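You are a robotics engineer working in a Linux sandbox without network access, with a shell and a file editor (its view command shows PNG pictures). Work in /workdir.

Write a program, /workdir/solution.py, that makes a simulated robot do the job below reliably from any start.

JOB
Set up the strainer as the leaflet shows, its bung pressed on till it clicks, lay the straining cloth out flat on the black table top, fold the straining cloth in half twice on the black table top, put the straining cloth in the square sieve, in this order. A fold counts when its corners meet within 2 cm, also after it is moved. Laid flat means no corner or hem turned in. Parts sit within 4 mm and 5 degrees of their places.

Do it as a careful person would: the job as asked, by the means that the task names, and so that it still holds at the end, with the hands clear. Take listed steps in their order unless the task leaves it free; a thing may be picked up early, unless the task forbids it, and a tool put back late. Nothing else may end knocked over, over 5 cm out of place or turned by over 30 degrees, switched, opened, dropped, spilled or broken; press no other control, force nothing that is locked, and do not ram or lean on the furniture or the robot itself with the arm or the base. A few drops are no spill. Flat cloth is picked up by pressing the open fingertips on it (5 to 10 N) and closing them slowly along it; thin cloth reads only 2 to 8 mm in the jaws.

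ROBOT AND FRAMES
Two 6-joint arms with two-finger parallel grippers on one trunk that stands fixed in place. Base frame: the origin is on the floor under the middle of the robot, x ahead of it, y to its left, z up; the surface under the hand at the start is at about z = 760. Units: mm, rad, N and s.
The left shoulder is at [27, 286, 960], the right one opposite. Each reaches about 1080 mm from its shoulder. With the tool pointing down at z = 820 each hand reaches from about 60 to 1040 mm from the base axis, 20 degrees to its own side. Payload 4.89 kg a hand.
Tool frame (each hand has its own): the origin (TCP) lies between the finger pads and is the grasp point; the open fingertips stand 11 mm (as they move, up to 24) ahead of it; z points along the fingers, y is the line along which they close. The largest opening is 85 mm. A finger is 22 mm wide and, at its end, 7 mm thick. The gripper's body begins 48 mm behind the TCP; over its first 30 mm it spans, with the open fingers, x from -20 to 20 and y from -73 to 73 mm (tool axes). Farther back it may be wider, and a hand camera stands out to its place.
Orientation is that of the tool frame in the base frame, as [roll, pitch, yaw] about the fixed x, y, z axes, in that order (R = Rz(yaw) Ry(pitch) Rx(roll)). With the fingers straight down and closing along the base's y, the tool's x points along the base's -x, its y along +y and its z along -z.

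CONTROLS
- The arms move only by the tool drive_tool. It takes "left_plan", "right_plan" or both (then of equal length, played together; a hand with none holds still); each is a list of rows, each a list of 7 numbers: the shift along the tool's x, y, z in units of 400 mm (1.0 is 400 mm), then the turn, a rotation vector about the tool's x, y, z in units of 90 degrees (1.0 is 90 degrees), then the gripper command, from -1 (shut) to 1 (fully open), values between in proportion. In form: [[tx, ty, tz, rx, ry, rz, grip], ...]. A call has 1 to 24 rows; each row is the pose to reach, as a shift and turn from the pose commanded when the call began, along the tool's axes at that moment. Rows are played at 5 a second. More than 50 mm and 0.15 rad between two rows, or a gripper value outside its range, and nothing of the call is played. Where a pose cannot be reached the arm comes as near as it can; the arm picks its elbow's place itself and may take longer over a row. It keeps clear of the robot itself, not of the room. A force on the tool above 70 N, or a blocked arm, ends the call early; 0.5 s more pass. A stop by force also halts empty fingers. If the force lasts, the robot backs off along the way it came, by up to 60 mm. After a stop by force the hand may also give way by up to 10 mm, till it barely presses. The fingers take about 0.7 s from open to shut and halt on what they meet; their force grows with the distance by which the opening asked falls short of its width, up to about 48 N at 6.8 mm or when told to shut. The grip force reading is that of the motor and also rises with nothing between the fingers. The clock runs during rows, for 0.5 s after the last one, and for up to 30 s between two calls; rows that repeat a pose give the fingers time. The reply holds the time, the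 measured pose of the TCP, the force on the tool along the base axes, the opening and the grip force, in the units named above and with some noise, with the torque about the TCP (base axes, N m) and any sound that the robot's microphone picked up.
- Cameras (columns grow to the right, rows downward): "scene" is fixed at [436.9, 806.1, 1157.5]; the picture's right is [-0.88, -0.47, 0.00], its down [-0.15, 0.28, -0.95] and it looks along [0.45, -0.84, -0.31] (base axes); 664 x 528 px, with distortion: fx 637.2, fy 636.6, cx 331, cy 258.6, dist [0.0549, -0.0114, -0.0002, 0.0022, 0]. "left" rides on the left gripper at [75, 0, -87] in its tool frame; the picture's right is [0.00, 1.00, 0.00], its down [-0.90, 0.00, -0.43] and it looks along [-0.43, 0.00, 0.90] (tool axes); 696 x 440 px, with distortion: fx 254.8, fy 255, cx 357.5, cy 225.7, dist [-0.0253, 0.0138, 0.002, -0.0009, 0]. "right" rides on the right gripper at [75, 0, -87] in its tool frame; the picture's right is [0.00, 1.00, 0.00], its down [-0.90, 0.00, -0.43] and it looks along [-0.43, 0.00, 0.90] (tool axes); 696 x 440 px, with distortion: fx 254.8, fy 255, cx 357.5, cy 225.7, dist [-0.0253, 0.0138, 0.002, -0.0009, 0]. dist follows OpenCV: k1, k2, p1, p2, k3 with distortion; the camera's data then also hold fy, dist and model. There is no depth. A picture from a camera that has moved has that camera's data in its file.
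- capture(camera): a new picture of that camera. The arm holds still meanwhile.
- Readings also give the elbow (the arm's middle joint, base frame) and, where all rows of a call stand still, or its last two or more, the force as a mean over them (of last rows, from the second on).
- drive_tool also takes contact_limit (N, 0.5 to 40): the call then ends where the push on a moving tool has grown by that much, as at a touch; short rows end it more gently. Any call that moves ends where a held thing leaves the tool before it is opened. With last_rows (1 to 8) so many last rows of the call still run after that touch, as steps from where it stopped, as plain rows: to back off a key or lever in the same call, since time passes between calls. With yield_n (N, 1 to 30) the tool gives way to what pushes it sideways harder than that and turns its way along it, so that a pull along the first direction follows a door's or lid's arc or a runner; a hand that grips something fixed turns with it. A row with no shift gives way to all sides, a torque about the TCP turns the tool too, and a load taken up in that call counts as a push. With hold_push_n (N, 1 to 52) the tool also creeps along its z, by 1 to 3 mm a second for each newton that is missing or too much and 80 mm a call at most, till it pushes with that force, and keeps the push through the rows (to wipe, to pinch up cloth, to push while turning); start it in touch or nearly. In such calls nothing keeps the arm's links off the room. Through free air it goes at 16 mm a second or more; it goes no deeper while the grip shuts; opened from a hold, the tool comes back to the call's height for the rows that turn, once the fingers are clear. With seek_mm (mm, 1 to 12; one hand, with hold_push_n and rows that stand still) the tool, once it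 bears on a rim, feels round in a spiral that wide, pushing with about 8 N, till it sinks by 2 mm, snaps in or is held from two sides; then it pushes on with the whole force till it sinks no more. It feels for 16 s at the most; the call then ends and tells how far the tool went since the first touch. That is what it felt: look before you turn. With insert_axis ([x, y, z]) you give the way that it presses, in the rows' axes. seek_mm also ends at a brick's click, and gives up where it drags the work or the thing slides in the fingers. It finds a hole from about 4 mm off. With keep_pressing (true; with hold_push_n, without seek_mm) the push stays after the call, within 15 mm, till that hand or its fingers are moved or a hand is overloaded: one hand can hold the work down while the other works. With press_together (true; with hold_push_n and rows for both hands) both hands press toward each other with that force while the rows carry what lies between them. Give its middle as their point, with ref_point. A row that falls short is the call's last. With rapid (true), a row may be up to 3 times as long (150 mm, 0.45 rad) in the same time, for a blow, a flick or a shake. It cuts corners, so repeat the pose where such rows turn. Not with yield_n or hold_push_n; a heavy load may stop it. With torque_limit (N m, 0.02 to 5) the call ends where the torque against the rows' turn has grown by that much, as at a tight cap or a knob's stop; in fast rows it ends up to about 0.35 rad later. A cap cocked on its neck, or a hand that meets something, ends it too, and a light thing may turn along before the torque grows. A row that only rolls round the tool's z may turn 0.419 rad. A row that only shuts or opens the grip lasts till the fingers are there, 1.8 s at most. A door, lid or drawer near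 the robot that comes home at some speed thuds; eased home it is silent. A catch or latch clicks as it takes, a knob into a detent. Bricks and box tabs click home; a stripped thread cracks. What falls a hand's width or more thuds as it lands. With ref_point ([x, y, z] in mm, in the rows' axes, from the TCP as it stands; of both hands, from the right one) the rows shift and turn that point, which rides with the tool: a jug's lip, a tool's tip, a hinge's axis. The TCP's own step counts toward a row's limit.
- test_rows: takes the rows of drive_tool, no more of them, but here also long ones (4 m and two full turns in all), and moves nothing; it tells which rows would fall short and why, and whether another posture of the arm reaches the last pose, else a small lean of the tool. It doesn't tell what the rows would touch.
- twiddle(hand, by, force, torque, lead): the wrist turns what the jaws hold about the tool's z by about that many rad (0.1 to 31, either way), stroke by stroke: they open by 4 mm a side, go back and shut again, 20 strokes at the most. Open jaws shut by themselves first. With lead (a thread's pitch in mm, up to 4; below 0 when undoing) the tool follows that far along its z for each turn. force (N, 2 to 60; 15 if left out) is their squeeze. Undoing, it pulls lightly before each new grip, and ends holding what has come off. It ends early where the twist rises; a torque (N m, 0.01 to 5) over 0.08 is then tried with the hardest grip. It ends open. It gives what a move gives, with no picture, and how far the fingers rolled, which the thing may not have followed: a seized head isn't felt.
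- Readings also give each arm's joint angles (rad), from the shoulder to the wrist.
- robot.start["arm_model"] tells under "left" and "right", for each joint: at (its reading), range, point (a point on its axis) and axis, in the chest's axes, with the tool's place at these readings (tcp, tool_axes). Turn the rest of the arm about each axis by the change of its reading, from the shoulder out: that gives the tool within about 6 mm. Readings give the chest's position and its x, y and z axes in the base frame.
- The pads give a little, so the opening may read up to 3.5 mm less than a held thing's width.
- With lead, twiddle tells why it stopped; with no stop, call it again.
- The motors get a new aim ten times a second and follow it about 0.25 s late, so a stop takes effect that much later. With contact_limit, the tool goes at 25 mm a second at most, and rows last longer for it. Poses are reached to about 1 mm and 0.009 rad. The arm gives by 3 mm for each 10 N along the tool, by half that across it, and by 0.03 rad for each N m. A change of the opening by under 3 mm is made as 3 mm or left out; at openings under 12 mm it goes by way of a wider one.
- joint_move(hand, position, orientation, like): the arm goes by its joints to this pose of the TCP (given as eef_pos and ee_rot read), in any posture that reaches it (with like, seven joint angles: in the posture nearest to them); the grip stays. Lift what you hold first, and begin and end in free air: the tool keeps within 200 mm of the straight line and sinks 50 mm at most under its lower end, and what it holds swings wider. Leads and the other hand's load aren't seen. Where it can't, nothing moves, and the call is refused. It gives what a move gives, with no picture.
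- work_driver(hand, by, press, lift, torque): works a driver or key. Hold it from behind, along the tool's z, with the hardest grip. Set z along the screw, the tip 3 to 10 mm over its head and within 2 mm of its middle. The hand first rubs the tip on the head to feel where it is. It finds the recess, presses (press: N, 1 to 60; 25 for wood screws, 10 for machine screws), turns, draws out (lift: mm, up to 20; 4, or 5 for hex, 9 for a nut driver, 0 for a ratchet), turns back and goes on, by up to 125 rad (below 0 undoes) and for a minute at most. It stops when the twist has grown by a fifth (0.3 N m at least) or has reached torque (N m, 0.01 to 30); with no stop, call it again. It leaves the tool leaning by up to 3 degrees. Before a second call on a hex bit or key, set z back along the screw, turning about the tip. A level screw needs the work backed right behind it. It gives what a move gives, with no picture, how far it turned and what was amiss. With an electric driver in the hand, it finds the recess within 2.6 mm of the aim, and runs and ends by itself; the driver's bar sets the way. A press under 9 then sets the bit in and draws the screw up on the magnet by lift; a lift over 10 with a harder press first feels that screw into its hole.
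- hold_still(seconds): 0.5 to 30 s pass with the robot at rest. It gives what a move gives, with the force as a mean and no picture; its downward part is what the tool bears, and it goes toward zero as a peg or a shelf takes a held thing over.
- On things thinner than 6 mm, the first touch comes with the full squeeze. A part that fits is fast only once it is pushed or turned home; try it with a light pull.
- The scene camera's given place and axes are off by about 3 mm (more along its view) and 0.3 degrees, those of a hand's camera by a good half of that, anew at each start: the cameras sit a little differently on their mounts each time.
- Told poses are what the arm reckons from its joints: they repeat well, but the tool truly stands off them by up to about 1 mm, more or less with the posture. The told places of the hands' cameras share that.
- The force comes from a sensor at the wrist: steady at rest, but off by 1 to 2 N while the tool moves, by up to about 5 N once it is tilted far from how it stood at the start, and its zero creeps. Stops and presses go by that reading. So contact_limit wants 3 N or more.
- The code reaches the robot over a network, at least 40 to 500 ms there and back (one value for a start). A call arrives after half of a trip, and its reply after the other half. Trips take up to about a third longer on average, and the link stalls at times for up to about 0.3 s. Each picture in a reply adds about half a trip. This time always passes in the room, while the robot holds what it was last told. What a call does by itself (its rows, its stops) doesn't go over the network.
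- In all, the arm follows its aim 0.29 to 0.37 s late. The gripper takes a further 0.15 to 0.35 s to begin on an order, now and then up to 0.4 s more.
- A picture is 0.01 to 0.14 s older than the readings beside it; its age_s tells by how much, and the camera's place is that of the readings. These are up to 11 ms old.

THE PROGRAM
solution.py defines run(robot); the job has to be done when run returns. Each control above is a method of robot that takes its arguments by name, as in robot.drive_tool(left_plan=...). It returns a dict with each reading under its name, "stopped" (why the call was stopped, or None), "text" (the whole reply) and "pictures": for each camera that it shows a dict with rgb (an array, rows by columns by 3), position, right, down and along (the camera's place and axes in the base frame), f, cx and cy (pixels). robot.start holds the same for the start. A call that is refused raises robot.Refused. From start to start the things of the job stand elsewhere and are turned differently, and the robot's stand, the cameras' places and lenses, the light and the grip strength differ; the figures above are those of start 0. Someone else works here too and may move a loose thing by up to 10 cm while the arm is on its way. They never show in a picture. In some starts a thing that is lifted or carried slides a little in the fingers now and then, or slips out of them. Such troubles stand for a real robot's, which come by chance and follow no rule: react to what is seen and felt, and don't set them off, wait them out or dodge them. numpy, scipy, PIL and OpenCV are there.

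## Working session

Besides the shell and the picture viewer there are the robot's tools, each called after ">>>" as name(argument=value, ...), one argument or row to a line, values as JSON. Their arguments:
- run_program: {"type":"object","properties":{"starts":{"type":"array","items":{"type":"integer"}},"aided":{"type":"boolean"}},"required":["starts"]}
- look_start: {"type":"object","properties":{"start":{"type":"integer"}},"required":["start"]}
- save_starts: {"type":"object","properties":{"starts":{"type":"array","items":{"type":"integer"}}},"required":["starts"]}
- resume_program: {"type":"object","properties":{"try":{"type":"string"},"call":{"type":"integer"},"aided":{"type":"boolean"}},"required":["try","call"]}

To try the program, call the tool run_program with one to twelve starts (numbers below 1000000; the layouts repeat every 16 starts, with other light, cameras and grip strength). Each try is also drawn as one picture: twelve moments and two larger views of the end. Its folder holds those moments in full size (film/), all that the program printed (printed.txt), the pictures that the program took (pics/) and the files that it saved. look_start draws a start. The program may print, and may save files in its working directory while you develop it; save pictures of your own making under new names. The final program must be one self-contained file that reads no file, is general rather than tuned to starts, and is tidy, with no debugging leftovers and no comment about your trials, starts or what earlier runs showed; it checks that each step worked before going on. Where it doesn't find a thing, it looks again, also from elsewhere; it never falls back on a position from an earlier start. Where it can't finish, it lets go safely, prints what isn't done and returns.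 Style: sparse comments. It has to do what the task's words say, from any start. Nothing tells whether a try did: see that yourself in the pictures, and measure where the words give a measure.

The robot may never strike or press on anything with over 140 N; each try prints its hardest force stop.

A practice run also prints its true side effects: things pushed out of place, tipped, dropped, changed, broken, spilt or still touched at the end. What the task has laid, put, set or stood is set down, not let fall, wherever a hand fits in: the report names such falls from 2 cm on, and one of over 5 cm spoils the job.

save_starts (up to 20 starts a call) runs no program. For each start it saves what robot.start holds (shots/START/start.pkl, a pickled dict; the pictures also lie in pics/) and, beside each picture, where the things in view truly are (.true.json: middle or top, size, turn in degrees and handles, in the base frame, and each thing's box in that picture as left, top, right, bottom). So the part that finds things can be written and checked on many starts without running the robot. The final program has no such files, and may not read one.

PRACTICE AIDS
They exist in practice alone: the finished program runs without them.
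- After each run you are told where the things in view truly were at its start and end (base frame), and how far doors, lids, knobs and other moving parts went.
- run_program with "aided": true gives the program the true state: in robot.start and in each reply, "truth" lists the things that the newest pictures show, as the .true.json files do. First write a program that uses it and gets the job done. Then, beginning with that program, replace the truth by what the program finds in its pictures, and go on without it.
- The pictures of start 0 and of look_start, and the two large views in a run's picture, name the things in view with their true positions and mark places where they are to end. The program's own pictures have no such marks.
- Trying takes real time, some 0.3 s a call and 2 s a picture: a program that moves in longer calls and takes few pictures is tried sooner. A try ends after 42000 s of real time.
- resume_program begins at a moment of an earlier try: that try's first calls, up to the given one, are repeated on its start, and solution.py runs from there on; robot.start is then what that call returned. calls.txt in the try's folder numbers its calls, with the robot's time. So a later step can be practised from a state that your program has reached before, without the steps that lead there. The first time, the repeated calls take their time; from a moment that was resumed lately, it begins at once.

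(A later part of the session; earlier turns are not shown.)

View /workdir/tmp/a.png

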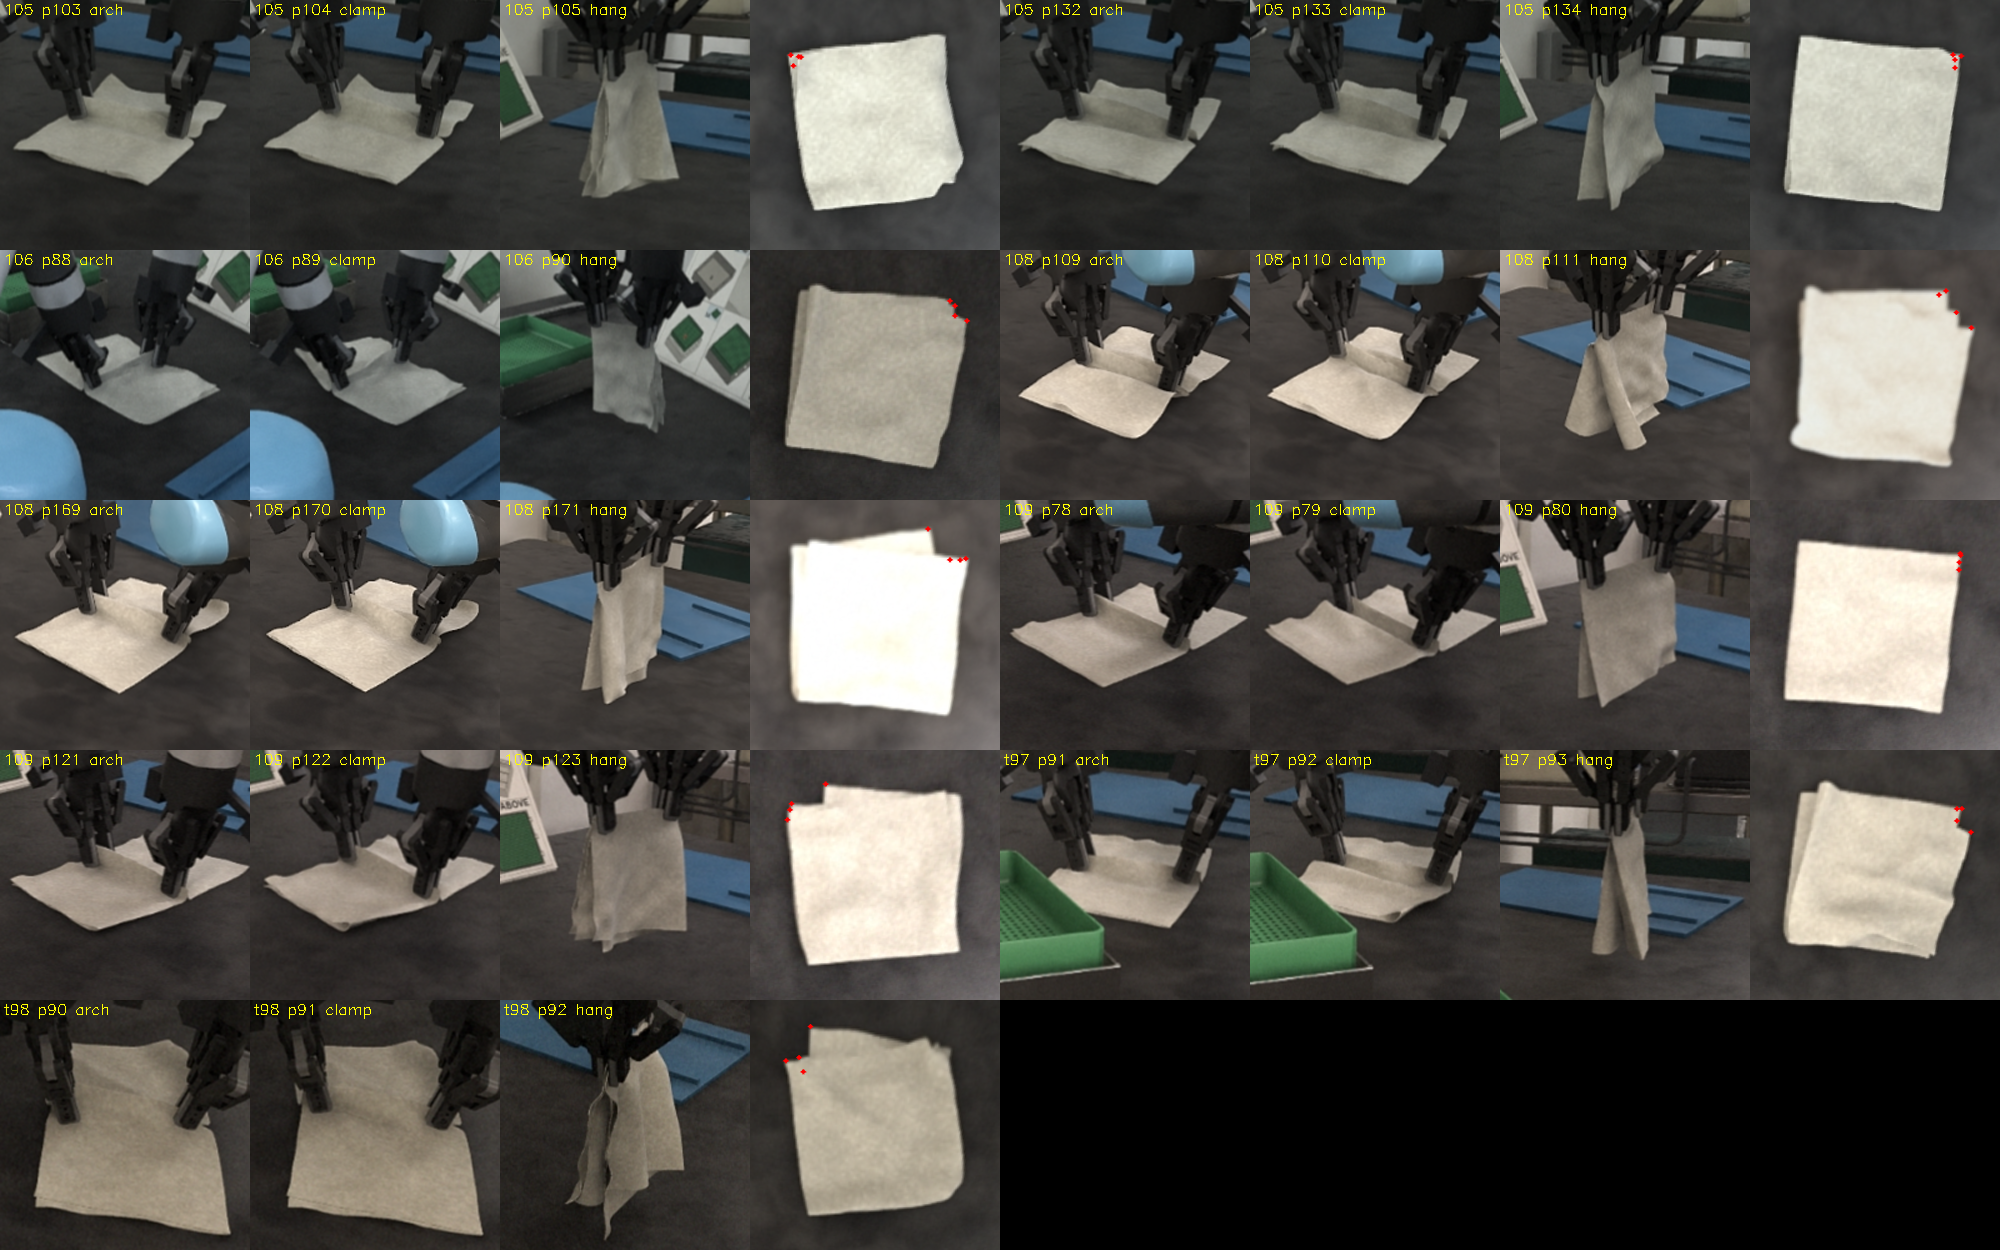

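```bash
cd /workdir && ls && ls dev && wc -l dev/*.py solution.py
```

```text
__pycache__
dev
pics
runs
shots
solution.py
start0
tmp
a_head.py
b_view.py
base0.py
c_parts.py
cam0.py
chain.py
d_table.py
e_arms.py
exp1.py
f_strainer.py
final.py
free.py
g_outline.py
h_cloth.py
hang.py
hp
lg
lg2
m1.py
m10.py
m11.py
m12.py
m13.py
m14.py
m15.py
m16.py
m17.py
m18.py
m2.py
m3.py
m4.py
m5.py
m6.py
m7.py
m8.py
m9.py
mk.sh
mont.py
old_exp0.py
pics
py
show
st.py
stdata.py
t.py
v1.py
v2.py
v3.py
x.py
y_run.py
z_dev.py
   101 dev/a_head.py
   193 dev/b_view.py
    81 dev/base0.py
   283 dev/c_parts.py
    36 dev/cam0.py
    32 dev/chain.py
   119 dev/d_table.py
   251 dev/e_arms.py
   154 dev/exp1.py
   744 dev/f_strainer.py
     5 dev/final.py
    21 dev/free.py
   119 dev/g_outline.py
   698 dev/h_cloth.py
    28 dev/hang.py
     4 dev/m1.py
    16 dev/m10.py
    39 dev/m11.py
    16 dev/m12.py
    36 dev/m13.py
     8 dev/m14.py
    29 dev/m15.py
    24 dev/m16.py
    27 dev/m17.py
    14 dev/m18.py
    13 dev/m2.py
    24 dev/m3.py
    45 dev/m4.py
    39 dev/m5.py
    18 dev/m6.py
    22 dev/m7.py
     2 dev/m8.py
     8 dev/m9.py
    15 dev/mont.py
    53 dev/old_exp0.py
    26 dev/st.py
    12 dev/stdata.py
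   165 dev/t.py
     3 dev/v1.py
     1 dev/v2.py
     1 dev/v3.py
    55 dev/x.py
    15 dev/y_run.py
   103 dev/z_dev.py
  2628 solution.py
  6326 total
```

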